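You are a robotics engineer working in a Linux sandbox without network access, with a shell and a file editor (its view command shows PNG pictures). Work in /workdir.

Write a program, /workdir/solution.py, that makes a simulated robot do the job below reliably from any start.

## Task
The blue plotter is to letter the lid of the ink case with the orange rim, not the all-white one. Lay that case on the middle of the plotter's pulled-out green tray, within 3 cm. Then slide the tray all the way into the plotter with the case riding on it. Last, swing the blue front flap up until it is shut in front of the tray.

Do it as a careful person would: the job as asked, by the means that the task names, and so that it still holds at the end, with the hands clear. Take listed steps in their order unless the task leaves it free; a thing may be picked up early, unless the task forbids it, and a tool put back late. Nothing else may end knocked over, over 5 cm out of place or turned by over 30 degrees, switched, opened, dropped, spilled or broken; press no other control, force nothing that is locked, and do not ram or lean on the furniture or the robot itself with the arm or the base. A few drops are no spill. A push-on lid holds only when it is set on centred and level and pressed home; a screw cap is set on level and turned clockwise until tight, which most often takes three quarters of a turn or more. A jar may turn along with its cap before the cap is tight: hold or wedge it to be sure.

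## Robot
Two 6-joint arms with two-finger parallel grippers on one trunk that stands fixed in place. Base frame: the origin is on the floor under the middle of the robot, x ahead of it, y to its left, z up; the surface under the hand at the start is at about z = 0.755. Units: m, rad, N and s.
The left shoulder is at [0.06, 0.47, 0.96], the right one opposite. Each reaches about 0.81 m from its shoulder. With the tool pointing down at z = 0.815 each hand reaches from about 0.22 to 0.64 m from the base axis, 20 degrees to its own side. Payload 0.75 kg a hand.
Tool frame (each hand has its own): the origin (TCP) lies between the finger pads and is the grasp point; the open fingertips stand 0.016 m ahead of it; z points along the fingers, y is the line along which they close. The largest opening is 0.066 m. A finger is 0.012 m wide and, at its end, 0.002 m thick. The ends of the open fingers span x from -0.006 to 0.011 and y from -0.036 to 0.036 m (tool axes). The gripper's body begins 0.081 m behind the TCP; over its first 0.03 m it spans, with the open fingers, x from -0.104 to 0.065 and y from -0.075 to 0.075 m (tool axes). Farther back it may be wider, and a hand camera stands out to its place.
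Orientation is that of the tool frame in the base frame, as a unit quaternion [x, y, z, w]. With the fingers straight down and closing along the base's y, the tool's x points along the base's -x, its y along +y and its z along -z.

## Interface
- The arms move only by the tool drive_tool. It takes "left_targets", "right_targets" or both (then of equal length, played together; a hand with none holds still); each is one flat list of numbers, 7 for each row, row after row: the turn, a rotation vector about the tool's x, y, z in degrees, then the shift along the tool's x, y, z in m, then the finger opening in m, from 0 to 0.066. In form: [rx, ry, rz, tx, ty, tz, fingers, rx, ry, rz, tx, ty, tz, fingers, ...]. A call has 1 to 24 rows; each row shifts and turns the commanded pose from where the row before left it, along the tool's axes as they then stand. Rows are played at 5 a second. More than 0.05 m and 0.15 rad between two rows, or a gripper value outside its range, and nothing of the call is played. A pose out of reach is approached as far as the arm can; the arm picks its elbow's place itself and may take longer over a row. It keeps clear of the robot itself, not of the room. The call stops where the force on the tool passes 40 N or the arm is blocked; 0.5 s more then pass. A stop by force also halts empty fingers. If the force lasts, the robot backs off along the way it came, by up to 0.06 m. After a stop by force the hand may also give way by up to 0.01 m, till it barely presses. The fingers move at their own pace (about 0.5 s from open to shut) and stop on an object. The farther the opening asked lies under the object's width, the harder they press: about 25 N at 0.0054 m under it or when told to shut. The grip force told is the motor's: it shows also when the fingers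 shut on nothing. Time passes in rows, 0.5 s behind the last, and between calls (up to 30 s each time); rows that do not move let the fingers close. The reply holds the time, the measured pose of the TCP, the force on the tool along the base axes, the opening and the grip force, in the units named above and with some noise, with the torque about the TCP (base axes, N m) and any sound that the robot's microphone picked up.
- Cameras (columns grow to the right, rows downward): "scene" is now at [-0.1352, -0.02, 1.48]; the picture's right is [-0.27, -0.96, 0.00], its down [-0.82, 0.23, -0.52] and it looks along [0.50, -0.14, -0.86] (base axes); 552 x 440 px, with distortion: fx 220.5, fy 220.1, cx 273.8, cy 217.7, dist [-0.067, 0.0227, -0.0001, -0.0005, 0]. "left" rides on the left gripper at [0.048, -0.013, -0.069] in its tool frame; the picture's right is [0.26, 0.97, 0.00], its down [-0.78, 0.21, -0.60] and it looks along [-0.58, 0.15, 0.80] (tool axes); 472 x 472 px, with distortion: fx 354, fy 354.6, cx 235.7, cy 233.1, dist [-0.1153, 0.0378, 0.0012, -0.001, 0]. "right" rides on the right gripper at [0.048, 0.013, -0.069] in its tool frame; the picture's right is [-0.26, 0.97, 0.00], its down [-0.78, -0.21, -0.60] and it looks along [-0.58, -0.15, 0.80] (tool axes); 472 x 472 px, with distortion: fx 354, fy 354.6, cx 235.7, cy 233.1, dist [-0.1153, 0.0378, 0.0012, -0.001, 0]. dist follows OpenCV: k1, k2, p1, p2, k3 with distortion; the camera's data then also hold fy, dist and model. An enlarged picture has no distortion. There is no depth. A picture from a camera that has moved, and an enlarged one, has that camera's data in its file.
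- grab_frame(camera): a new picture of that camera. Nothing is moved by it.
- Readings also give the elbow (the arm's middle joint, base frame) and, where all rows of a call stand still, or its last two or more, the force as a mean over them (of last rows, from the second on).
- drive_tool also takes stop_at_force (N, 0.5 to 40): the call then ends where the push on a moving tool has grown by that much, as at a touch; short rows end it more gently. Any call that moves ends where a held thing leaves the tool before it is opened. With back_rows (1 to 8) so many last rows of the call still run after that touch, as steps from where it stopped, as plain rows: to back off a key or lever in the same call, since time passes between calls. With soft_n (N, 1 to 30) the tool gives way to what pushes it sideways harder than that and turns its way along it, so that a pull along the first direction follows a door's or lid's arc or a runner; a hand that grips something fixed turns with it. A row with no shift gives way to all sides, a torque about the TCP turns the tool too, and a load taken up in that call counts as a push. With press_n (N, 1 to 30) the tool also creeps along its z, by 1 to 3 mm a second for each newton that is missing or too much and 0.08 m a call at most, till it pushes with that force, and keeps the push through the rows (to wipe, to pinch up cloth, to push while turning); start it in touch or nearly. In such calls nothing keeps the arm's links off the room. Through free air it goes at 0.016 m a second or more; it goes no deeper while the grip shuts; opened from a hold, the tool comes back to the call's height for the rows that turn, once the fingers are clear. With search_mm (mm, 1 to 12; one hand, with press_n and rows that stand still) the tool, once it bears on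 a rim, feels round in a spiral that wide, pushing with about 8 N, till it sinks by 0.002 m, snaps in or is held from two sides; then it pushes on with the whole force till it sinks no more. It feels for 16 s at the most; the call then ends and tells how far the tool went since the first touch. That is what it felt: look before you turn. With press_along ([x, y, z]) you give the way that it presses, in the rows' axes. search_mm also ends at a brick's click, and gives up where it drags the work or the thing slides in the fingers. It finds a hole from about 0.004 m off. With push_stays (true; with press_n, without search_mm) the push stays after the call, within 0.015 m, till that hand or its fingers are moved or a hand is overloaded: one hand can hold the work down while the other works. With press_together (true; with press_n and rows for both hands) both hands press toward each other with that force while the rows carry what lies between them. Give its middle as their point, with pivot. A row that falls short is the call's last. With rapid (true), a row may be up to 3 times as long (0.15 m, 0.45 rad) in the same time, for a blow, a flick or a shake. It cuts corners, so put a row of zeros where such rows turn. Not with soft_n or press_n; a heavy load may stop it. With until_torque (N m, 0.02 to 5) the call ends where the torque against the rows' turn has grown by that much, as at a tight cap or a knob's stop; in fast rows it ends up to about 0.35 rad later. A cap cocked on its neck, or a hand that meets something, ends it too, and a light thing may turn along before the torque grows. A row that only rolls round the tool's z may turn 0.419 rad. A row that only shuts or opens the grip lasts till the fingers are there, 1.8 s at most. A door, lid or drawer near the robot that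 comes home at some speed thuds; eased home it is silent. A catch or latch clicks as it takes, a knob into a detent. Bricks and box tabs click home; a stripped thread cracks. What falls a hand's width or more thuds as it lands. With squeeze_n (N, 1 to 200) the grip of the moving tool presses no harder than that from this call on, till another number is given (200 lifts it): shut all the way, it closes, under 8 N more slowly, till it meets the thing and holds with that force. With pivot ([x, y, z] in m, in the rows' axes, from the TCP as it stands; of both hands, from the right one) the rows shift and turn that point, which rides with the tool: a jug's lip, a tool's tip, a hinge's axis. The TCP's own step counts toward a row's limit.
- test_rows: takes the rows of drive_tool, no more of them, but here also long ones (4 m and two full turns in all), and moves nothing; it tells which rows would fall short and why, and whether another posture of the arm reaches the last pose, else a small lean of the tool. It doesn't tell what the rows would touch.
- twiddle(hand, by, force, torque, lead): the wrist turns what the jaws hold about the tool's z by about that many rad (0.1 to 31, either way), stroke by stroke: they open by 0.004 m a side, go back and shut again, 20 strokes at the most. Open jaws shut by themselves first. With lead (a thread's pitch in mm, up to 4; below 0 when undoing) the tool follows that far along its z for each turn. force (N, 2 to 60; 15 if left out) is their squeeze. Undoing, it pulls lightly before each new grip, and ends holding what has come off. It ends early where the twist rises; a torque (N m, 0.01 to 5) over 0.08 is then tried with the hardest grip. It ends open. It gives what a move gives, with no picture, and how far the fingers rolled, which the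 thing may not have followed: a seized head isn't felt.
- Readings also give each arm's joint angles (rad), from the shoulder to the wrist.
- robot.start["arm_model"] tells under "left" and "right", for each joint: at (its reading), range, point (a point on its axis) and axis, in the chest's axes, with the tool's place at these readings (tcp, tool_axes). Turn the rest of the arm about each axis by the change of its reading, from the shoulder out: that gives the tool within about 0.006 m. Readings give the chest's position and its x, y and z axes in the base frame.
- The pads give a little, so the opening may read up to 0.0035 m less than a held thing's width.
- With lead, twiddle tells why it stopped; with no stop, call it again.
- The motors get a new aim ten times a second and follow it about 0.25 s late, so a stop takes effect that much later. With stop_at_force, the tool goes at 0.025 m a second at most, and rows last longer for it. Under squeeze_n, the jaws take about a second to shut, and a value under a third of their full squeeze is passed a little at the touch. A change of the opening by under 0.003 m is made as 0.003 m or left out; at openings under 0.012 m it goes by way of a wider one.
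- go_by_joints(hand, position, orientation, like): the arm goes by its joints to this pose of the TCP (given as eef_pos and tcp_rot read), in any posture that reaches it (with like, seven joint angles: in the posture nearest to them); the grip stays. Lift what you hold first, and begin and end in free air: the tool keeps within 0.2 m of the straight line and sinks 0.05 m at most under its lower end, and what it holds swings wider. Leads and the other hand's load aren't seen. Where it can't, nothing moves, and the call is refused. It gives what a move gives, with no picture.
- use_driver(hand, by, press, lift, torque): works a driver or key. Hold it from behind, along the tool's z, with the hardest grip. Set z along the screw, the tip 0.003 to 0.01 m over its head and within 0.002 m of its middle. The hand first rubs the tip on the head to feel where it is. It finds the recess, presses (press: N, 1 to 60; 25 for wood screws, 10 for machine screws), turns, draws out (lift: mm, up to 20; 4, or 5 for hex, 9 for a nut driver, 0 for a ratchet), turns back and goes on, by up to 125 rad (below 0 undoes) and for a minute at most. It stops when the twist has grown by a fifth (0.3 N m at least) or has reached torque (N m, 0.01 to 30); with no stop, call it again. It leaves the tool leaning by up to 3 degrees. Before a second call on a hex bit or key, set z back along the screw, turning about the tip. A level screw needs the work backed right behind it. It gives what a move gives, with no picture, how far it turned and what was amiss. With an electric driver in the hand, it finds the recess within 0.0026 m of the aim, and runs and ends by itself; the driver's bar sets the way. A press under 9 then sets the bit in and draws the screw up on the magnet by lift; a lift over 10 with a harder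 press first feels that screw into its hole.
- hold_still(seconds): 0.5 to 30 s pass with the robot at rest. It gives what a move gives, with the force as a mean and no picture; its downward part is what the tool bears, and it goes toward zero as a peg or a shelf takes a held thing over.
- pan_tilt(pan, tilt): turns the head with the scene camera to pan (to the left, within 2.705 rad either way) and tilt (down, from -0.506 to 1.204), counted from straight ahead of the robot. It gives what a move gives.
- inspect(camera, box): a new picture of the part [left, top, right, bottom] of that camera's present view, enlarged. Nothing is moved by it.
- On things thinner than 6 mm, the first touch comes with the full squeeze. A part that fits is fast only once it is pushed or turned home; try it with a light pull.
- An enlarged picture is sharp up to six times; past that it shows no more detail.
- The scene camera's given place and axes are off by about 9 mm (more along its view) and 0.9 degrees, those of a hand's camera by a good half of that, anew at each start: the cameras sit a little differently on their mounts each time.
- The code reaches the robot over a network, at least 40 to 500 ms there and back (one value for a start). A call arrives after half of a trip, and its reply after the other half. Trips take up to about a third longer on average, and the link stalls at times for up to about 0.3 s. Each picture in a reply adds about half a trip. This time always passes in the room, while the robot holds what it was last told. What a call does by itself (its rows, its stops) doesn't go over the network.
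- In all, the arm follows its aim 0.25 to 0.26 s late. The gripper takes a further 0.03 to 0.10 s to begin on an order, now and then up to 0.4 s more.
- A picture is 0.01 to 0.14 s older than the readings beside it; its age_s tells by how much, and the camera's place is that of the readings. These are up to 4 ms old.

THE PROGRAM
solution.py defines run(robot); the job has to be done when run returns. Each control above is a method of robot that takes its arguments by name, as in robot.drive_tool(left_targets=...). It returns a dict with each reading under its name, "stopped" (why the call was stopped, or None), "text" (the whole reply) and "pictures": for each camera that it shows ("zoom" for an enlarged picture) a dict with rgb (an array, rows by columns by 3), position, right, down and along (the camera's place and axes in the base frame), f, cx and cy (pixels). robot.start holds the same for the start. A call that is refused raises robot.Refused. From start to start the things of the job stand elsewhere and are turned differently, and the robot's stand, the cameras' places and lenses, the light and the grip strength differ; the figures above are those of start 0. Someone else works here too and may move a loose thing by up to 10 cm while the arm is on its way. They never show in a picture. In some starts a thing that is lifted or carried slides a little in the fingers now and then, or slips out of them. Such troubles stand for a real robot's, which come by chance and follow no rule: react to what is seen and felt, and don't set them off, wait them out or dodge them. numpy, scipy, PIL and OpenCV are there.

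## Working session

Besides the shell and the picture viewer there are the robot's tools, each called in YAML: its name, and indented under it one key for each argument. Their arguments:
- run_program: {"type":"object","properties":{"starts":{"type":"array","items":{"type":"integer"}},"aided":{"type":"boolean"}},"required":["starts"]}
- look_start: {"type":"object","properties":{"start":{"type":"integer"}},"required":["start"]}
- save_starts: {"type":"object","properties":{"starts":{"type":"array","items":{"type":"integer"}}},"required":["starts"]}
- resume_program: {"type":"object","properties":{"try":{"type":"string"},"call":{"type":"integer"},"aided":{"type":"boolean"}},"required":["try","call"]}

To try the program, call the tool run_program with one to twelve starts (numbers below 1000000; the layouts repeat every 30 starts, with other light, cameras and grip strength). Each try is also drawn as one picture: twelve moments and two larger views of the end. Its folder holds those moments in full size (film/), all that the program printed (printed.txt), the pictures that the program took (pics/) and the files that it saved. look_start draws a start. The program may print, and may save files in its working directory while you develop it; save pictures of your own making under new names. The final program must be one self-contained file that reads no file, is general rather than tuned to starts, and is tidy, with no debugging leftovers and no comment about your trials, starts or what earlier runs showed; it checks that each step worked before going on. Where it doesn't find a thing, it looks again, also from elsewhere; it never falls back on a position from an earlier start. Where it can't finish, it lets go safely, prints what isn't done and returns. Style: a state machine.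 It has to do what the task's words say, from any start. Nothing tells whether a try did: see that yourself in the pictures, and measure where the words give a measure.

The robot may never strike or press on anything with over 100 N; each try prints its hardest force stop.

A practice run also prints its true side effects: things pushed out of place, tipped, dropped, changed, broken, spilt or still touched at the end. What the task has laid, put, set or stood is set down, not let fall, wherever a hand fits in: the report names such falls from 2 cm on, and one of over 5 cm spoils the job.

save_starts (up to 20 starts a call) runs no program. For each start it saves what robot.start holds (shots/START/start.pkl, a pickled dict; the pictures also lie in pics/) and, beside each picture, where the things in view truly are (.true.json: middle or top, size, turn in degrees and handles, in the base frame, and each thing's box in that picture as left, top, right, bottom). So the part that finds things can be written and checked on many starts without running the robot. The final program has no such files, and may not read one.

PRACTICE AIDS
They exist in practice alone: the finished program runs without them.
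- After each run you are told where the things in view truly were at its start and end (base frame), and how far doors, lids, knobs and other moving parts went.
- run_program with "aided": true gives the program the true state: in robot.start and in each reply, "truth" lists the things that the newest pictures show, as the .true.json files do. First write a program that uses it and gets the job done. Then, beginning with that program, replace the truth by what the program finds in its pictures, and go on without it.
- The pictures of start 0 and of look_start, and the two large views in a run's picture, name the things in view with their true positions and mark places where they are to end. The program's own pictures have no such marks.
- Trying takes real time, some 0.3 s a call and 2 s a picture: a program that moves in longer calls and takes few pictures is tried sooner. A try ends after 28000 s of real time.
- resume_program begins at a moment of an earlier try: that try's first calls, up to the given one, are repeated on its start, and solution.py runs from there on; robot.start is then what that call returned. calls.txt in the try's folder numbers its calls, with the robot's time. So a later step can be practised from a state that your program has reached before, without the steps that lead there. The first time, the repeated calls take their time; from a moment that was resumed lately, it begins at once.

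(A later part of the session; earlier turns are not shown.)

```bash
cd /workdir && cat src/a_head.py src/b_arm.py
```

```text
"""Lay the orange-rimmed ink case on the plotter's tray, slide the tray in, shut the flap.

Places are kept in the plotter's frame: its origin lies on the floor under the middle of the
pulled-out tray, x points into the plotter, y to the left of it and z up. Poses are 4 x 4
matrices, and most helpers also take stacks of them. A case's frame lies in the middle of its lid,
with x along its length.
"""
import enum
import itertools
from collections import Counter, namedtuple

import cv2
import numpy as np
from scipy.ndimage import map_coordinates
from scipy.optimize import least_squares, minimize
from scipy.spatial.transform import Rotation

DEG = np.pi / 180

# The plotter and the ink cases (m).
TABLE_Z = 0.755
TABLE_FRONT, TABLE_RIGHT, TABLE_LEFT = -0.24, -0.29, 0.76
TRAY_Z, TRAY_THICK = 0.787, 0.006
TRAY_HALF = np.array([0.0712, 0.120])
TRAY_TRAVEL = 0.135
HANDLE_X, HANDLE_Z = -0.076, 0.795
HINGE_X, HINGE_Z = 0.048, 0.771
FLAP_LENGTH, FLAP_HALF_WIDTH, FLAP_Z = 0.088, 0.197, 0.777
CASE_SIZE = np.array([0.078, 0.052, 0.019])
LABEL_SIZE = np.array([0.0654, 0.041])

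# The arms. The joint that never moves is left out of all joint vectors.
HANDS = ("left", "right")
SIDE = {"left": 1, "right": -1}
UPPER_ARM, UPPER_BEND, FOREARM, HAND_LENGTH = np.hypot(0.3, 0.06), np.arctan2(0.06, 0.3), 0.3, 0.2
JOINT_LOW = np.array([-3.054, -1.815, 0.035, -3.054, -1.832, -3.054])
JOINT_HIGH = np.array([3.054, 1.221, 3.106, 3.054, 2.199, 3.054])
OPEN = 0.066
LOWER_TIP = np.array([0.009, 0.0, 0.015])
UPPER_TIP = np.array([-0.0015, 0.0, 0.015])
PINCH = np.array([0.003, 0.0, 0.007])


class Setback(Exception):
    """A step did not work; the state machine decides what to try next."""


# ---------------------------------------------------------------- poses

def shift(x, y, z):
    x, y, z = np.broadcast_arrays(x, y, z)
    out = np.tile(np.eye(4), x.shape + (1, 1))
    out[..., :3, 3] = np.stack([x, y, z], -1)
    return out


def turn(axis, angle):
    i, j = {"x": (1, 2), "y": (2, 0), "z": (0, 1)}[axis]
    out = np.tile(np.eye(4), np.shape(angle) + (1, 1))
    out[..., i, i] = out[..., j, j] = np.cos(angle)
    out[..., j, i] = np.sin(angle)
    out[..., i, j] = -np.sin(angle)
    return out


def make_pose(position, rotation):
    out = shift(*position)
    out[:3, :3] = rotation
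    return out


def twist(vector):
    """The pose that shifts by vector[:3] and turns by the rotation vector vector[3:]."""
    return make_pose(vector[:3], Rotation.from_rotvec(vector[3:]).as_matrix())


def step_between(start, end):
    """The shift and rotation vector that lead from start to end, in start's axes."""
    change = inverse(start) @ end
    return np.r_[place(change), Rotation.from_matrix(change[:3, :3]).as_rotvec()]


def inverse(pose):
    return np.linalg.inv(pose)


def place(pose):
    return pose[..., :3, 3]


def heading(pose):
    return np.arctan2(pose[..., 1, 0], pose[..., 0, 0])


def slope(pose):
    """The angle between the pose's z and the vertical."""
    return np.arccos(np.clip(pose[..., 2, 2], -1, 1))


def levelled(pose, height):
    return shift(pose[0, 3], pose[1, 3], height) @ turn("z", heading(pose))


def transform(pose, points):
    return np.asarray(points) @ np.swapaxes(pose[..., :3, :3], -1, -2) + place(pose)[..., None, :]


def leaning(bearing, tilt):
    """The tool's turn with the fingers tilted from straight down toward the bearing."""
    return turn("z", bearing) @ turn("y", np.pi - tilt)


def straight_line(start, end, count):
    """count poses from just after start up to end."""
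    step = step_between(start, end)
    return np.array([start @ twist(step * k / count) for k in range(1, count + 1)])


def combinations(*choices):
    """Every combination of the choices, as one array for each of them."""
    return np.array(list(itertools.product(*choices)), float).T


def wrap(angle):
    return (angle + np.pi) % (2 * np.pi) - np.pi


# ---------------------------------------------------------------- kinematics

def shoulder(hand):
    return np.array([0.06, 0.47 * SIDE[hand], 0.96])


def link_poses(hand, joints):
    """The elbow's, the wrist's and the tool's pose in the base frame."""
    waist, lift, bend, roll, pitch, spin = np.moveaxis(joints, -1, 0)
    sign = -SIDE[hand]
    elbow = (shift(*shoulder(hand)) @ turn("z", sign * waist) @ turn("y", lift + UPPER_BEND)
             @ shift(0, 0, UPPER_ARM))
    wrist = elbow @ turn("y", bend - UPPER_BEND) @ shift(0, 0, FOREARM)
    tool = (wrist @ turn("z", sign * roll) @ turn("y", pitch) @ turn("z", sign * spin)
            @ shift(0, 0, HAND_LENGTH))
    return elbow, wrist, tool


def solve_joints(hand, tool):
    """Joints with the elbow up and the wrist bent forward; a pose too far gives a straight arm."""
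    reach = place(tool) - HAND_LENGTH * tool[..., :3, 2] - shoulder(hand)
    cosine = ((reach ** 2).sum(-1) - UPPER_ARM ** 2 - FOREARM ** 2) / (2 * UPPER_ARM * FOREARM)
    bend = np.arccos(np.clip(cosine, -1, 1))
    waist = np.arctan2(reach[..., 1], reach[..., 0])
    lift = (np.arctan2(np.hypot(reach[..., 0], reach[..., 1]), reach[..., 2])
            - np.arctan2(FOREARM * np.sin(bend), UPPER_ARM + FOREARM * np.cos(bend)))
    rest = turn("y", -lift - bend) @ turn("z", -waist) @ tool
    roll = np.arctan2(rest[..., 1, 2], rest[..., 0, 2])
    spin = np.arctan2(rest[..., 2, 1], -rest[..., 2, 0])
    sign = -SIDE[hand]
    return np.stack([sign * waist, lift - UPPER_BEND, bend + UPPER_BEND,
                     sign * roll, slope(rest), sign * spin], -1)


def posture_margins(joints):
    """Room to the joints' ends, a straight arm and a straight wrist: 0 is none, 1 is ample."""
    to_ends = np.minimum(joints - JOINT_LOW, JOINT_HIGH - joints).min(-1)
    return np.stack([(to_ends - 0.05) / 0.25,
                     (joints[..., 2] - UPPER_BEND - 0.25) / 0.35,
                     (joints[..., 4] - 0.22) / 0.3], -1)


def arm_spheres(hand, joints):
    """Centres (base frame) and radii of spheres that cover the arm from shoulder to gripper."""
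    elbow, wrist, tool = link_poses(hand, joints)
    upper = transform(elbow, [[0, 0, -d] for d in (0.24, 0.18, 0.12, 0.06, 0.0)])
    fore = transform(wrist, [[0, 0, -d] for d in (0.24, 0.18, 0.12, 0.06, 0.0)])
    hand_part = transform(tool, [[0, 0, -0.16], [0, 0, -0.12]])
    radii = np.array([0.03, 0.03, 0.035, 0.06, 0.055, 0.045, 0.04, 0.04, 0.04, 0.045, 0.045, 0.04])
    return np.concatenate([upper, fore, hand_part], -2), radii


def gripper_spheres(opening):
    """Centres (tool frame) and radii for the gripper; the radii allow for errors of the pose."""
    rows = [(x, y, -0.081, 0.008) for x in (-0.03, 0.03) for y in (-0.075, -0.04, 0, 0.04, 0.075)]
    rows += [(x, y, z, 0.008) for y in (-0.024, 0, 0.024)
             for x, z in ((0.065, -0.078), (0.065, -0.105), (-0.06, -0.085), (-0.104, -0.095),
                          (-0.115, -0.125))]
    for side in (-1, 1):
        for z, thick, xs in ((0.0, 0.009, (-0.006, 0.011)), (-0.02, 0.018, (-0.012, 0.016)),
                             (-0.05, 0.032, (-0.022, 0.022))):
            rows += [(x, side * (opening / 2 + thick), z, 0.0) for x in xs]
    rows = np.array(rows)
    return rows[:, :3], rows[:, 3]


def fingertips(opening):
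    return np.array([tip + [0, side * (opening / 2 + 0.002), 0]
                     for tip in (LOWER_TIP, UPPER_TIP) for side in (-1, 1)])


# ---------------------------------------------------------------- the surroundings

def box_distance(points, low, high):
    outside = np.maximum(np.subtract(low, points), np.subtract(points, high))
    return np.linalg.norm(np.maximum(outside, 0), axis=-1) + np.minimum(outside.max(-1), 0)


class Room:
    """Where the plotter stands, and what the arms have to keep off."""

    # The wall, and the credenza's back part on either side of the plotter, where things stand.
    KEEP_OUT = (((0.29, -2.0, 0.0), (2.0, 2.0, 3.0)),
                ((0.08, 0.26, 0.0), (0.3, 0.9, 0.96)),
                ((0.04, 0.50, 0.0), (0.3, 0.9, 1.10)),
                ((0.16, -0.8, 0.0), (0.3, -0.27, 3.0)))
    PULLED_OUT = (((HINGE_X - FLAP_LENGTH, -FLAP_HALF_WIDTH, 0), (0.05, FLAP_HALF_WIDTH, FLAP_Z)),
                  ((*-TRAY_HALF, 0), (*TRAY_HALF, TRAY_Z)),
                  ((HANDLE_X - 0.004, -0.033, 0), (HANDLE_X + 0.012, 0.033, 0.804)))
    PLATFORM = ((-0.26, -0.6, 0.0), (0.17, 0.6, 0.835))

    def __init__(self, plotter):
        self.plotter = plotter
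        self.tray_out = True
        self.white_case = None

    def plotter_distance(self, points):
        body = box_distance(points, (0.05, -0.26, 0.0), (0.23, 0.26, 0.923))
        bevel = (points[..., 2] - 0.867 - (points[..., 0] - 0.05)) / np.sqrt(2)
        slot = box_distance(points, (-1.0, -0.19, 0.0), (0.12, 0.19, 0.865))
        return np.max([body, bevel, -slot], 0)

    def low_things(self):
        """Boxes, each with its frame, for the open flap, the tray, its handle and the white case."""
        boxes = [(np.eye(4), *box) for box in self.PULLED_OUT] if self.tray_out else []
        if self.white_case is not None:
            half_x, half_y = CASE_SIZE[:2] / 2 + 0.005
            boxes.append((levelled(self.white_case, 0), (-half_x, -half_y, 0),
                          (half_x, half_y, TABLE_Z + CASE_SIZE[2])))
        return boxes

    def things_distance(self, points):
        """The distance to what stands on or by the credenza."""
        distances = [self.plotter_distance(points)] + [box_distance(points, *box) for box in self.KEEP_OUT]
        distances += [box_distance(transform(inverse(frame), points), low, high)
                      for frame, low, high in self.low_things()]
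        return np.min(distances, 0)

    def robot_distance(self, points, hand):
        """The distance of points (base frame) to the robot's platform and the arm's foot."""
        foot = np.maximum(np.linalg.norm(points[..., :2] - shoulder(hand)[:2], axis=-1) - 0.085,
                          points[..., 2] - 0.98)
        return np.minimum(box_distance(points, *self.PLATFORM), foot)

    def clearance(self, hand, joints, tool, opening):
        """The least gap between the arm with its gripper (fingertips apart) and anything fixed."""
        links, link_radii = arm_spheres(hand, joints)
        grip, grip_radii = gripper_spheres(opening)
        points = np.concatenate([transform(inverse(self.plotter), links), transform(tool, grip)], -2)
        radii = np.r_[link_radii, grip_radii]
        gaps = self.things_distance(points) - radii
        solid = radii > 0
        gaps[..., solid] = np.minimum(gaps[..., solid], points[..., solid, 2] - TABLE_Z - radii[solid])
        free_end = transform(self.plotter, points[..., 3:, :])
        return np.minimum(gaps.min(-1), (self.robot_distance(free_end, hand) - radii[3:]).min(-1))

    def top_under(self, points, reach):
        """The height of the highest low thing within reach of each point, seen from above."""
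        top = np.full(points.shape[:-1], TABLE_Z)
        for frame, low, high in self.low_things():
            near = box_distance(transform(inverse(frame), points)[..., :2], low[:2], high[:2]) < reach
            top = np.where(near, np.maximum(top, high[2]), top)
        return top


# ---------------------------------------------------------------- one arm

class Arm:
    """Moves one arm. It allows for the joints' friction and for the error of its readings."""

    def __init__(self, robot, hand, room):
        self.robot, self.hand, self.room = robot, hand, room
        self.other = None
        self.surveyed = self.clicked = False
        self.take_readings(robot.start)
        self.command, self.command_joints = self.reading, self.joints
        self.grip = OPEN
        self.finger_views = [View(robot.start["pictures"][hand])]
        self.mount = inverse(self.reading) @ self.finger_views[0].pose
        self.mount_error = np.zeros(3)
        self.place_error = np.zeros(3)
        self.turn_error = np.eye(4)
        # How far each joint trails its command when it rises and when it falls.
        self.trail = {1: np.array([0.004, 0.010, 0.008, 0.006, 0.006, 0.005]),
                      -1: np.array([-0.004, -0.028, -0.004, -0.006, -0.008, -0.005])}

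    def take_readings(self, reply):
        rotation = Rotation.from_quat(reply[self.hand + "_tcp_rot"]).as_matrix()
        self.reading = make_pose(reply[self.hand + "_eef_pos"], rotation)
        self.joints = np.delete(reply[self.hand + "_joint angles"], 2)
        self.opening = reply[self.hand + "_opening"]
        self.force = np.array(reply[self.hand + "_contact_force"])

    # Readings and true poses.

    def true_pose(self, reading):
        return shift(*self.place_error) @ inverse(self.room.plotter) @ reading @ self.turn_error

    @property
    def tool(self):
        return self.true_pose(self.reading)

    @property
    def tip(self):
        return transform(self.tool, [UPPER_TIP])[0]

    def correct(self, tool):
        """Takes tool as the true pose that goes with the present reading."""
        read = inverse(self.room.plotter) @ self.reading
        self.place_error = place(tool) - place(read)
        self.turn_error = make_pose((0, 0, 0), read[:3, :3].T @ tool[:3, :3])

    def joints_for(self, tool):
        reading = self.room.plotter @ shift(*-self.place_error) @ tool @ inverse(self.turn_error)
        return solve_joints(self.hand, reading)

    def tool_at(self, joints):
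        return self.true_pose(link_poses(self.hand, joints)[2])

    def outline(self, joints=None):
        """A few spheres (base frame) that cover the whole arm."""
        joints = self.joints if joints is None else joints
        centres, radii = arm_spheres(self.hand, joints)
        gripper = transform(link_poses(self.hand, joints)[2],
                            [[0, 0.04, -0.07], [0, -0.04, -0.07], [-0.075, 0, -0.11], [0, 0, -0.025]])
        return np.concatenate([centres, gripper], -2), np.r_[radii, 0.05, 0.05, 0.045, 0.05]

    # Planning.

    def strain(self, tool, opening=OPEN):
        """What each pose costs: 0 if it is easy, more near a limit, infinite if it can't be taken."""
        joints = self.joints_for(tool)
        margins = posture_margins(joints)
        gap = np.full(margins.shape[:-1], -1.0)
        usable = margins.min(-1) > 0
        if usable.any():
            gap[usable] = self.room.clearance(self.hand, joints[usable], tool[usable], opening)
        margins = np.concatenate([margins, gap[..., None] / 0.02], -1)
        cost = (np.maximum(1 - margins, 0) ** 2).sum(-1)
        return np.where(margins.min(-1) > 0, cost, np.inf)

    def path_strain(self, tools, opening=OPEN):
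        """The cost of the worst pose on each path; infinite if the joints would jump on it."""
        jump = np.abs(np.diff(self.joints_for(tools), axis=-2)).max((-1, -2))
        return np.where(jump < 1.0, self.strain(tools, opening).max(-1), np.inf)

    def route(self, goal):
        """Joints on a way to the goal joints that is clear, over raised points if need be."""
        def raised(joints, height):
            reading = link_poses(self.hand, joints)[2]
            back = self.room.plotter[:3, 0] * -0.25 * height
            lifted = solve_joints(self.hand, shift(back[0], back[1], height) @ reading)
            lifted[2] = max(lifted[2], UPPER_BEND + 0.3)
            if np.abs(lifted - joints).max() > 1.2 or lifted[4] < 0.2:
                lifted[3:] = joints[3:]
            return lifted

        def gaps(joints):
            tool = self.tool_at(joints)
            tips = transform(tool, fingertips(self.grip))
            tip_gap = np.minimum(self.room.things_distance(tips), tips[..., 2] - TABLE_Z - 0.025)
            (own, own_radii), (other, other_radii) = self.outline(joints), self.other.outline()
            apart = np.linalg.norm(own[:, :, None] - other, axis=-1) - own_radii[:, None] - other_radii
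            return np.min([self.room.clearance(self.hand, joints, tool, self.grip), tip_gap.min(-1),
                           apart.min((1, 2)) - 0.02], 0)

        start_gap, goal_gap = gaps(np.array([self.joints, goal]))
        best_gap, best = -np.inf, None
        for heights in sorted(itertools.product((0, 0.05, 0.12, 0.22), repeat=2), key=sum):
            corners = [self.joints, raised(self.joints, heights[0]) if heights[0] else self.joints,
                       raised(goal, heights[1]) if heights[1] else goal, goal]
            path = np.concatenate([self.joint_line(a, b) for a, b in zip(corners, corners[1:])
                                   if a is not b])
            points = place(self.tool_at(path))
            from_start = np.linalg.norm(points - place(self.tool), axis=-1)
            to_goal = np.linalg.norm(points - points[-1], axis=-1)
            wanted = np.minimum(np.minimum(start_gap + 0.15 * from_start, goal_gap + 0.15 * to_goal),
                                0.03) - 0.004
            spare = (gaps(path) - wanted).min()
            if spare >= 0:
                return path
            if spare > best_gap:
                best_gap, best = spare, path
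        if best_gap < -0.02:
            raise Setback("the %s arm has no clear way" % self.hand)
        return best

    def joint_line(self, start, end):
        fine = np.linspace(start, end, 13)
        travel = np.linalg.norm(np.diff(place(link_poses(self.hand, fine)[2]), axis=0), axis=1).sum()
        count = int(np.ceil(max(travel / 0.028, np.abs(end - start).max() / 0.11, 1)))
        return np.linspace(start, end, count + 1)[1:]

    # Moving.

    def play(self, commands, **options):
        """Plays the commanded poses as rows. Returns why the arm was stopped, or None."""
        rows, poses, last = [], [], self.command
        for goal in commands:
            step = step_between(last, goal)
            count = int(np.ceil(max(np.linalg.norm(step[:3]) / 0.045, np.linalg.norm(step[3:]) / 0.14, 1)))
            for pose in straight_line(last, goal, count):
                step = step_between(last, pose)
                rows.append([*np.degrees(step[3:]), *step[:3], self.grip])
                poses.append(pose)
                last = pose
        for part in np.array_split(np.arange(len(rows)), -(-len(rows) // 24)):
            targets = [float(value) for index in part for value in rows[index]]
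            reply = self.robot.drive_tool(**{self.hand + "_targets": targets}, **options)
            self.take_readings(reply)
            self.clicked |= any(line.startswith("heard") and "click" in line
                                for line in reply["text"].splitlines())
            if reply["stopped"]:
                self.command, self.command_joints = self.reading, self.joints
                return reply["stopped"]
            self.command = poses[part[-1]]
        return None

    def follow(self, path, free=True, **options):
        """Goes through the joint vectors, leading each joint by as much as it will trail."""
        lead = self.command_joints - self.joints
        extreme, way, commands = self.joints.copy(), np.zeros(6), []
        for joints in path:
            moved = np.abs(joints - extreme) > 0.002
            way = np.where(moved, np.sign(joints - extreme), way)
            extreme = np.where(moved, joints, extreme)
            commands.append(joints + np.select([way > 0, way < 0], [self.trail[1], self.trail[-1]], lead))
        commands = np.clip(commands, JOINT_LOW + 0.01, JOINT_HIGH - 0.01)
        commands[:, 2] = np.maximum(commands[:, 2], UPPER_BEND + 0.12)
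        stopped = self.play(link_poses(self.hand, commands)[2], **options)
        if stopped:
            return stopped
        self.command_joints = commands[-1]
        if free:
            seen = np.clip(self.command_joints - self.joints, -0.06, 0.06)
            for sign, trail in self.trail.items():
                trail[way == sign] += 0.6 * (seen - trail)[way == sign]
        return None

    def go(self, path):
        """Follows a path through free air."""
        stopped = self.follow(path)
        if stopped:
            raise Setback("the %s arm was stopped: %s" % (self.hand, stopped))
        if np.linalg.norm(place(self.tool_at(path[-1]) - self.tool)) > 0.035:
            raise Setback("the %s arm fell short of its goal" % self.hand)

    def line_to(self, tool, step=0.015):
        change = step_between(self.tool, tool)
        count = int(np.ceil(max(np.linalg.norm(change[:3]) / step, np.linalg.norm(change[3:]) / 0.08, 1)))
        return self.checked(straight_line(self.tool, tool, count))

    def checked(self, tools):
        """The joints for a row of poses that begins at the present one."""
        path = self.joints_for(tools)
        if np.abs(np.diff(np.vstack([self.joints, path]), axis=0)).max() > 0.8:
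            raise Setback("the %s arm can't follow that line" % self.hand)
        return path

    def travel(self, tool):
        self.go(self.route(self.joints_for(tool)))

    def fold(self):
        """Draws the hand up to the shoulder; this needs no knowledge of the room."""
        waist = -SIDE[self.hand] * self.joints[0]
        reading = shift(*shoulder(self.hand)) @ turn("z", waist) @ shift(0.18, 0, 0.14) @ leaning(0, 0)
        self.go(self.joint_line(self.joints, solve_joints(self.hand, reading)))

    def move(self, tool, step=0.015):
        self.go(self.line_to(tool, step))

    def settle(self, tool, within=0.002):
        """Moves in a straight line and then trims the rest of the error away."""
        for _ in range(4):
            if np.linalg.norm(place(tool - self.tool)) <= within:
                return
            self.move(tool)

    def press(self, tool, way, enough):
        """Pushes on from the tool's pose in small steps until the hand stands and enough(lag) holds.

        The lag is by how much the hand has fallen behind; each millimetre is some 2 N of push.
        """
        start = self.tool
        for beyond in np.arange(0.003, 0.04, 0.003):
            before = self.tool
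            if self.follow(self.joints_for(shift(*np.multiply(way, beyond)) @ tool[None]), free=False):
                return
            if place(self.tool - before) @ way < 0.001 and enough(beyond - place(self.tool - start) @ way):
                return

    def set_grip(self, opening):
        self.grip = opening
        self.play([self.command] * 3)

    # Looking.

    @property
    def camera(self):
        """The hand camera's true pose in the tool frame."""
        return shift(*self.mount_error) @ self.mount

    def look(self):
        """A picture from the hand, placed in the plotter's frame. Open fingers fix its mount."""
        view = View(self.robot.grab_frame(camera=self.hand)["pictures"][self.hand])
        self.reading = view.pose @ inverse(self.mount)
        if self.opening > OPEN - 0.001 and len(self.finger_views) < 5 and self.tool[2, 3] > 0.83:
            self.finger_views.append(view)
            self.mount_error = locate_camera(self.finger_views, self.mount)
        view.pose = self.tool @ self.camera
        return view
```

```bash
cd /workdir && cat src/e_job.py src/dev.py
```

```text
# ---------------------------------------------------------------- the job

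class State(enum.Enum):
    FIND_PLOTTER = enum.auto()
    FIND_CASE = enum.auto()
    APPROACH = enum.auto()
    DRAG = enum.auto()
    GRASP = enum.auto()
    CARRY = enum.auto()
    SET_DOWN = enum.auto()
    CHECK_CASE = enum.auto()
    PUSH_TRAY = enum.auto()
    SHUT_FLAP = enum.auto()
    DONE = enum.auto()


class Job:
    """The state machine. A state's method gives the next state, or raises a Setback."""

    STEPS = ("the case is not on the tray", "the tray is not in the plotter", "the flap is not shut")
    MOST_VISITS = 12
    MOST_SETBACKS = 5

    def __init__(self, robot):
        self.robot = robot
        self.room = Room(np.eye(4))
        left, right = Arm(robot, "left", self.room), Arm(robot, "right", self.room)
        left.other, right.other = right, left
        self.arm = right
        self.rest = {}
        self.scene_frame = np.eye(4)
        self.case = self.plan = self.in_hand = self.stance = None
        self.steps_done = 0

    def run(self):
        # For each state: its method, and the state that follows a setback in it.
        machine = {State.FIND_PLOTTER: (self.find_plotter, State.FIND_PLOTTER),
                   State.FIND_CASE: (self.find_case, State.FIND_CASE),
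                   State.APPROACH: (self.approach, State.FIND_CASE),
                   State.DRAG: (self.drag, State.FIND_CASE),
                   State.GRASP: (self.grasp, State.FIND_CASE),
                   State.CARRY: (self.carry, State.FIND_CASE),
                   State.SET_DOWN: (self.set_down, State.FIND_CASE),
                   State.CHECK_CASE: (self.check_case, State.FIND_CASE),
                   State.PUSH_TRAY: (self.push_tray, State.PUSH_TRAY),
                   State.SHUT_FLAP: (self.shut_flap, State.SHUT_FLAP)}
        state, visits, setbacks = State.FIND_PLOTTER, Counter(), Counter()
        while state is not State.DONE:
            method, fallback = machine[state]
            visits[state] += 1
            if visits[state] > self.MOST_VISITS or setbacks[state] >= self.MOST_SETBACKS:
                break
            try:
                state = method()
            except (Setback, self.robot.Refused) as setback:
                print("%s: %s" % (state.name, setback))
                setbacks[state] += 1
                self.safely(self.back_off)
                state = fallback
        if self.rest:
            self.safely(self.park)
        print("Not done: %s." % "; ".join(self.STEPS[self.steps_done:])
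              if self.steps_done < len(self.STEPS) else "Done.")

    def safely(self, action):
        try:
            action()
        except (Setback, self.robot.Refused) as setback:
            print("While getting clear: %s" % setback)

    # Shared moves and looks.

    @property
    def arms(self):
        return [self.arm, self.arm.other]

    def park(self, *arms):
        for arm in arms or self.arms:
            if np.abs(arm.joints - self.rest[arm.hand]).max() > 0.15:
                arm.go(arm.route(self.rest[arm.hand]))

    def call_up(self, arm):
        """Makes this arm the working one, with the other out of its way."""
        self.park(arm.other)
        self.arm = arm

    def back_off(self):
        """Sets down what the working hand holds, and draws the hand away from the work."""
        arm = self.arm
        if self.in_hand is not None:
            if self.holds_case():
                self.lower_case(arm.tool)
            self.case, self.in_hand = arm.tool @ self.in_hand, None
            arm.set_grip(OPEN)
        if self.rest and arm.tool[2, 3] < 0.87:
            ways = np.array([arm.tool @ shift(0, 0, -back) for back in (0.07, 0.04)]
                            + [shift(-0.03, 0, 0.05) @ arm.tool])
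            arm.follow(arm.line_to(ways[np.isfinite(arm.strain(ways, arm.grip)).argmax()]), free=False)

    def lid_height(self, case):
        """How high the lid of a case lies that rests at this place."""
        x, y, _ = np.abs(place(case))
        if x < TRAY_HALF[0] and y < TRAY_HALF[1]:
            return TRAY_Z + CASE_SIZE[2]
        on_flap = x < FLAP_LENGTH - HINGE_X and y < FLAP_HALF_WIDTH
        return (FLAP_Z if on_flap else TABLE_Z) + CASE_SIZE[2]

    def zoom(self, points):
        """An enlarged scene picture that holds the points; None if they are out of its view."""
        pixels = self.scene.project(points)
        low, high = np.maximum(pixels.min(0), 0), np.minimum(pixels.max(0), self.scene.size - 1)
        if (high - low).min() < 20:
            return None
        half = np.minimum(max((high - low).max(), 80), self.scene.size - 2) / 2
        middle = np.clip((low + high) / 2, half, self.scene.size - 1 - half)
        box = [int(value) for value in (*(middle - half), *(middle + half))]
        return View(self.robot.inspect(camera="scene", box=box)["pictures"]["zoom"], self.scene_frame)

    def look_from(self, arm, tool):
        self.call_up(arm)
        if len(arm.finger_views) < 2:
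            arm.look()
        arm.grip = OPEN
        arm.travel(tool)
        return arm.look()

    def sight_tray(self, view):
        """Corrects the working arm's pose, and the view's, by the tray's outline in the view."""
        arm = self.arm
        spread = np.array([0.008, 0.008, 0.006] if arm.surveyed else [0.025, 0.025, 0.008])
        correction = fit_tray(view, place(arm.tool), np.r_[spread, [4 * DEG] * 3],
                              finger_mask(view, arm.camera, arm.opening))
        if correction is not None:
            arm.correct(correction @ arm.tool)
            view.pose = correction @ view.pose
        return correction is not None

    def survey(self, arms):
        """Looks at the whole tray with one of the arms, and gives that view."""
        for arm, tool in viewpoints(arms, (0, 0, TRAY_Z), 3):
            view = self.look_from(arm, tool)
            if self.sight_tray(view):
                arm.surveyed = True
                return view
        raise Setback("no hand camera makes out the tray")

    def sight_case(self, view):
        """Finds the resting case in a hand's view. One that lies flat corrects the arm's pose."""
        case = find_orange_case(view, self.lid_height, (0.012, 0.12))
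        if case is None:
            return False
        flat = levelled(case, self.lid_height(case))
        if slope(case) < 11 * DEG and abs(case[2, 3] - flat[2, 3]) < 0.02:
            self.arm.correct(flat @ inverse(case) @ self.arm.tool)
            case = flat
        if self.case is not None and np.cos(heading(case) - heading(self.case)) < 0:
            case = case @ turn("z", np.pi)
        self.case = case
        return True

    def holds_case(self):
        return abs(self.arm.opening - CASE_SIZE[1]) < 0.007

    def check_hold(self):
        """Makes sure that the case is still in the fingers, and sees how it sits there."""
        arm = self.arm
        if not self.holds_case():
            raise Setback("the case is out of the fingers")
        expected = arm.tool @ self.in_hand
        seen = find_orange_case(arm.look(), lambda case: expected[2, 3], (0.01, 0.3))
        if seen is not None and np.linalg.norm(place(seen - expected)) < 0.045:
            if np.cos(heading(seen) - heading(expected)) < 0:
                seen = seen @ turn("z", np.pi)
            self.in_hand = inverse(arm.tool) @ seen

    def depth_of_load(self, tool):
        """How far the held case and the fingertips reach down from the tool's origin."""
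        points = np.vstack([transform(self.in_hand, box_corners(*CASE_SIZE[:2] / 2, [-CASE_SIZE[2]])),
                            fingertips(CASE_SIZE[1])])
        return tool[2, 3] - transform(tool, points)[:, 2].min()

    def lower_case(self, tool):
        """Sinks through the tool's pose until the held case rests on what is under it."""
        arm = self.arm
        height = self.lid_height(tool @ self.in_hand) - CASE_SIZE[2] + self.depth_of_load(tool)
        near = shift(0, 0, height + 0.004 - tool[2, 3]) @ tool
        if not arm.follow(arm.line_to(near, 0.005), free=False):
            arm.press(near, (0, 0, -1), lambda lag: lag > 0.0025)

    # The states.

    def find_plotter(self):
        self.scene_frame = np.eye(4)
        plotter = spot_plotter(View(self.robot.start["pictures"]["scene"]))
        for pan in (0.0, 0.8, -0.8, 1.6, -1.6):
            if plotter is None:
                self.robot.pan_tilt(pan=pan, tilt=0.85)
                plotter = spot_plotter(View(self.robot.grab_frame(camera="scene")["pictures"]["scene"]))
        if plotter is None:
            for arm in self.arms:
                arm.fold()
            raise Setback("the plotter is not in sight")
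        self.room.plotter = plotter

        eye = place(View(self.robot.start["pictures"]["scene"]).pose)
        sight = transform(plotter, [[-0.08, 0.05, TABLE_Z]])[0] - eye
        self.robot.pan_tilt(pan=float(np.arctan2(sight[1], sight[0])),
                            tilt=float(np.arctan2(-sight[2], np.hypot(*sight[:2]))))
        self.rest = {arm.hand: resting_joints(arm, eye) for arm in self.arms}
        self.park(*sorted(self.arms, key=lambda arm: np.abs(arm.joints - self.rest[arm.hand])[0]))

        picture = self.robot.grab_frame(camera="scene")["pictures"]["scene"]
        clearer = spot_plotter(View(picture))
        self.scene_frame = inverse(plotter if clearer is None else clearer)
        self.scene = View(picture, self.scene_frame)
        view = self.zoom(box_corners(0.12, 0.17, [TRAY_Z]))
        correction = view and fit_tray(view, (0, 0, TRAY_Z),
                                       np.array([0.03, 0.03, 0.006, DEG, DEG, 5 * DEG]))
        if correction is not None:
            self.scene_frame = correction @ self.scene_frame
            self.scene = View(picture, self.scene_frame)
        self.room.plotter = levelled(inverse(self.scene_frame) @ shift(0, 0, TRAY_Z), 0)
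        return State.FIND_CASE

    def find_case(self):
        if self.case is not None and self.seek_by_hand(place(self.case)):
            return State.APPROACH
        self.park()
        found = None
        for y in (0.22, -0.2, 0.0, 0.42):
            view = self.zoom(box_corners(0.17, 0.15, [TABLE_Z]) + (-0.1, y, 0.02))
            if view is not None:
                found = find_orange_case(view, self.lid_height, (0.004, 0.05)) if found is None else found
                if self.room.white_case is None:
                    self.room.white_case = find_white_case(view)
            if found is not None and (y < 0 or self.room.white_case is not None):
                break
        if found is not None:
            self.case = levelled(found, self.lid_height(found))
            return State.APPROACH
        for x, y in ((-0.14, 0.22), (-0.1, 0.05), (-0.12, 0.38), (-0.14, -0.16), (0.0, 0.1)):
            if self.seek_by_hand((x, y, TABLE_Z)):
                return State.APPROACH
        raise Setback("the case with the orange rim is not in sight")

    def seek_by_hand(self, spot):
        for arm, tool in viewpoints(self.arms, spot, 2):
            if self.sight_case(self.look_from(arm, tool)):
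                return True
        return False

    def approach(self):
        self.plan = plan = plan_next_move(self.arms, self.case)
        if plan is None:
            raise Setback("no hand reaches the case")
        arm = plan.arm
        self.call_up(arm)
        if not arm.surveyed and viewpoints([arm], (0, 0, TRAY_Z), 1):
            self.survey([arm])
        expected = self.case
        if not self.sight_case(self.look_from(arm, expected @ plan.lookout)):
            raise Setback("the case is not where it was")
        change = step_between(expected, self.case)
        if np.linalg.norm(change[:3]) > 0.025 or np.linalg.norm(change[3:]) > 12 * DEG:
            return State.APPROACH
        return State.DRAG if isinstance(plan, Drag) else State.GRASP

    def drag(self):
        arm = self.arm
        above, first, last, away = self.case @ self.plan.stroke
        pressed = shift(0, 0, -0.005)
        arm.grip = DRAG_OPENING
        arm.settle(above)
        stopped = (arm.follow(arm.line_to(pressed @ first, 0.006), free=False)
                   or arm.follow(arm.checked(pressed @ straight_line(first, last, 15)), free=False))
        if stopped:
            raise Setback("the arm was stopped: %s" % stopped)
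        arm.follow(arm.line_to(away), free=False)
        self.case = last @ inverse(first) @ self.case
        arm.grip = OPEN
        arm.move(self.case @ self.plan.lookout)
        return State.APPROACH if self.sight_case(arm.look()) else State.FIND_CASE

    def grasp(self):
        arm, plan = self.arm, self.plan
        for _ in range(3):
            arm.settle(self.case @ plan.grasp @ APPROACH[1], 0.003)
            expected = self.case
            if not self.sight_case(arm.look()) or np.linalg.norm(place(self.case - expected)) > 0.02:
                raise Setback("the case is not where it was")
            miss = step_between(self.case @ plan.grasp @ APPROACH[1], arm.tool)
            if abs(miss[1]) < 0.003 and np.linalg.norm(miss[:3]) < 0.008:
                break
        grasp = self.case @ plan.grasp
        arm.follow(arm.line_to(grasp, 0.008), free=False)
        self.sight_case(arm.look())
        miss = step_between(self.case @ plan.grasp, arm.tool)
        if abs(miss[1]) > 0.012 or abs(miss[0]) > 0.018 or miss[2] < -0.009:
            raise Setback("the fingers did not get round the case")
        self.in_hand = inverse(plan.hold)
        arm.set_grip(0.0)
        if not self.holds_case():
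            raise Setback("the fingers missed the case")
        return State.CARRY

    def carry(self):
        arm = self.arm
        start = drawn_in(arm, arm.tool @ self.in_hand) if slope(self.case) < DEG else self.case
        lifted = levelled(start, start[2, 3] + 0.018)
        arm.move(lifted @ inverse(self.in_hand), 0.008)
        self.check_hold()
        cost, path = best_carry(arm, lifted, self.plan.goal, self.in_hand)
        if not np.isfinite(cost):
            cost, path = best_carry(arm, lifted, self.plan.goal, inverse(self.plan.hold))
        arm.move(path[0])
        arm.go(arm.checked(path))
        self.check_hold()
        return State.SET_DOWN

    def set_down(self):
        arm, goal = self.arm, self.plan.goal
        level = goal @ inverse(self.in_hand)
        for share in (1, 0.5, 0):
            tool = arm.tool @ twist(np.r_[0, 0, 0, share * step_between(arm.tool, level)[3:]])
            x, y, _ = place(goal - tool @ self.in_hand)
            tool = shift(x, y, goal[2, 3] - CASE_SIZE[2] + self.depth_of_load(tool) - tool[2, 3]) @ tool
            if np.isfinite(arm.strain(tool[None], CASE_SIZE[1])[0]):
                break
        arm.settle(shift(0, 0, 0.014) @ tool, 0.004)
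        self.lower_case(tool)
        if not self.holds_case():
            raise Setback("the case is out of the fingers")
        self.case, self.in_hand = arm.tool @ self.in_hand, None
        arm.set_grip(OPEN)
        released = arm.tool
        arm.follow(arm.checked(np.concatenate([straight_line(released, released @ APPROACH[1], 4),
                                               straight_line(*released @ APPROACH[1::-1], 3)])), free=False)
        if goal[2, 3] > TRAY_Z:
            return State.CHECK_CASE
        return State.APPROACH if self.sight_case(arm.look()) else State.FIND_CASE

    def check_case(self):
        view = self.survey(self.arms)
        case = find_orange_case(view, self.lid_height, (0.005, 0.1))
        if case is None:
            raise Setback("the case is not to be seen on the tray")
        if np.hypot(*place(case)[:2]) > 0.02 or slope(case) > 12 * DEG:
            self.sight_case(view)
            return State.APPROACH
        self.steps_done = 1
        return State.PUSH_TRAY

    def push_tray(self):
        self.room.tray_out = False
        self.stance = self.stance or plan_stance(self.arms)
        self.room.tray_out = True
        if self.stance is None:
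            raise Setback("no hand reaches the tray's handle")
        arm, (first, last) = self.stance[:2]
        self.call_up(arm)
        if not arm.surveyed:
            self.survey([arm])
        arm.grip = 0.0
        arm.travel(tip_at(first, HANDLE_X - 0.045, 0, 0.83))
        self.feel_table(leaning(np.arctan2(first[1, 2], first[0, 2]), 42 * DEG), HANDLE_X - 0.03, 0)
        arm.move(tip_at(first, HANDLE_X - 0.03, 0, HANDLE_Z))
        arm.settle(tip_at(first, HANDLE_X - 0.018, 0, HANDLE_Z))
        end = HANDLE_X + TRAY_TRAVEL
        near_end = tip_at(last, end - 0.006, 0, HANDLE_Z)
        if not arm.follow(arm.line_to(near_end, 0.007), free=False):
            arm.press(near_end, (1, 0, 0), lambda lag: lag > 0.007 and arm.tip[0] > end - 0.012)
        short = end - arm.tip[0]
        arm.follow(arm.line_to(tip_at(last, -0.07, 0, 0.83)), free=False)
        arm.set_grip(OPEN)
        arm.look()
        if abs(short) > 0.014:
            raise Setback("the tray did not come to its end stop")
        arm.correct(shift(short, 0, 0) @ arm.tool)
        self.room.tray_out = False
        self.steps_done = 2
        return State.SHUT_FLAP

    def feel_table(self, lean, x, y):
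        """Touches the table with the shut fingertips to learn their true height."""
        arm = self.arm
        touch = shift(x, y, TABLE_Z) @ lean @ shift(*-LOWER_TIP)
        arm.move(shift(0, 0, 0.02) @ touch)
        arm.follow(arm.line_to(shift(0, 0, 0.006) @ touch, 0.006), free=False)
        arm.press(shift(0, 0, 0.006) @ touch, (0, 0, -1), lambda lag: lag > 0.0025)
        height = transform(arm.tool, [LOWER_TIP])[0, 2] - TABLE_Z
        if abs(height) > 0.014:
            raise Setback("the table is not where it should be")
        arm.correct(shift(0, 0, -height) @ arm.tool)

    def shut_flap(self):
        arm, _, lean, y = self.stance
        edge = HINGE_X - FLAP_LENGTH
        arm.grip, arm.clicked = 0.0, False
        arm.travel(tip_at(lean, edge - 0.04, y, 0.81))
        self.feel_table(lean, edge - 0.028, y)
        arm.settle(tip_at(lean, edge - 0.016, y, 0.766), 0.0015)
        arm.follow(arm.line_to(tip_at(lean, edge + 0.008, y, 0.766), 0.005), free=False)
        arm.follow(arm.checked(on_flap(lean, y, 0.078, np.linspace(0, 55, 14) * DEG)), free=False)
        arm.follow(arm.line_to(on_flap(lean, y, 0.08, 42 * DEG), 0.008), free=False)
        arm.settle(on_flap(lean, y, 0.075, 45 * DEG), 0.003)
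        arc = on_flap(lean, y, 0.075, np.linspace(48, 88, 12) * DEG)
        if not arm.follow(arm.checked(arc), free=False):
            arm.press(arc[-1], (1, 0, 0), lambda lag: arm.clicked)
        arm.follow(arm.line_to(tip_at(lean, -0.06, y, 0.85)), free=False)
        if not arm.clicked:
            raise Setback("the flap did not click shut")
        self.steps_done = 3
        return State.DONE


def run(robot):
    Job(robot).run()


# ======== development hooks
import time as _time, builtins as _b
_logf = open('log.txt', 'w')
def print(*a):
    _b.print(*a, file=_logf, flush=True)
    if not str(a[0]).startswith((' ', '=')): _b.print(str(a[0])[:110])
np.set_printoptions(precision=4, suppress=True, linewidth=220)
def _p(T): return "(%.4f %.4f %.4f)" % tuple(place(T))
def _c(T): return "None" if T is None else "%s h%.1f s%.1f" % (_p(T), np.degrees(heading(T)), np.degrees(slope(T)))
class _Spy:
    def __init__(s, robot): s._r = robot; s.start = robot.start; s.Refused = robot.Refused; s.n = 0; s.clock = 0; s.truth = None
    def __getattr__(s, name):
        f = getattr(s._r, name)
        def g(**kw):
            r = f(**kw); s.n += 1; s.clock = r.get("clock", s.clock)
            for line in r.get("text", "").split("\n"):
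                if "sound" in line or "heard" in line or "click" in line or "thud" in line: print("   SOUND", line[:200])
            if r.get("stopped"): print("   STOP", r["stopped"][:260])
            if r.get("truth") and name in ("grab_frame", "inspect"):
                print("   truth", [(t["name"][-8:], t.get("now", t.get("centre")), t.get("yaw"), t.get("tilt")) for t in r["truth"] if any(k in t["name"] for k in ("ink", "flap", "bed"))])
            return r
        return g
_follow = Arm.follow
def _f(self, path, free=True, **o):
    st = _follow(self, path, free, **o)
    print("  #%d t%.1f %s follow n%d %s tool %s err %s F %s open %.4f q %s" % (self.robot.n, self.robot.clock, self.hand[0], len(path), "free" if free else "cont", _p(self.tool), np.round(place(self.tool - self.tool_at(path[-1])) * 1000, 1), self.force, self.opening, np.round(self.joints, 2)))
    return st
Arm.follow = _f
_press = Arm.press
def _pr(self, *a):
    _press(self, *a); print("  pressed: tip", self.tip, "F", self.force, "clicked", self.clicked)
Arm.press = _pr
_correct = Arm.correct
def _co(self, tool):
    old = self.tool; _correct(self, tool)
    print("  #%d correct by %s mm %s deg -> place_err %s turn_err %s mount %s n%d" % (self.robot.n, np.round(place(tool - old) * 1000, 1), np.round(np.degrees(step_between(old, tool)[3:]), 1), np.round(self.place_error * 1000, 1), np.round(np.degrees(step_between(np.eye(4), self.turn_error)[3:]), 1), np.round(self.mount_error * 1000, 1), len(self.finger_views)))
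Arm.correct = _co
def _log(name, show):
    f = globals()[name]
    def g(*a, **k):
        t = _time.process_time(); r = f(*a, **k); print("  %s -> %s [%.1fs]" % (name, show(r), _time.process_time() - t)); return r
    globals()[name] = g
_log("find_orange_case", _c); _log("find_white_case", _c); _log("spot_plotter", _c)
_log("fit_tray", lambda r: None if r is None else "ok")
_log("plan_next_move", lambda p: p and "%s %s cost %.2f %s" % (type(p).__name__, p.arm.hand, p.cost, "tilt %.0f roll %.0f goal %s" % (np.degrees(np.arcsin(-p.hold[2, 0])), np.degrees(np.arcsin(p.grasp[2, 1])), _c(p.goal)) if isinstance(p, Transfer) else place(p.stroke[2] - p.stroke[1])))
def _state(name):
    f = getattr(Job, name)
    def g(self, *a):
        print("== %s  (call %d, t %.1f)" % (name, self.robot.n, self.robot.clock)); r = f(self, *a)
        if name == "find_plotter": print("  plotter", _c(self.room.plotter))
        if name == "check_hold": print("  in hand vs plan", step_between(inverse(self.plan.hold), self.in_hand) * [1000, 1000, 1000, 57.3, 57.3, 57.3])
        if name == "press_home": print("  reached", r)
        return r
    setattr(Job, name, g)
for _n in "find_plotter find_case approach drag grasp carry set_down check_case push_tray shut_flap back_off check_hold feel_table survey".split(): _state(_n)
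def run(robot):
    Job(_Spy(robot)).run()
```

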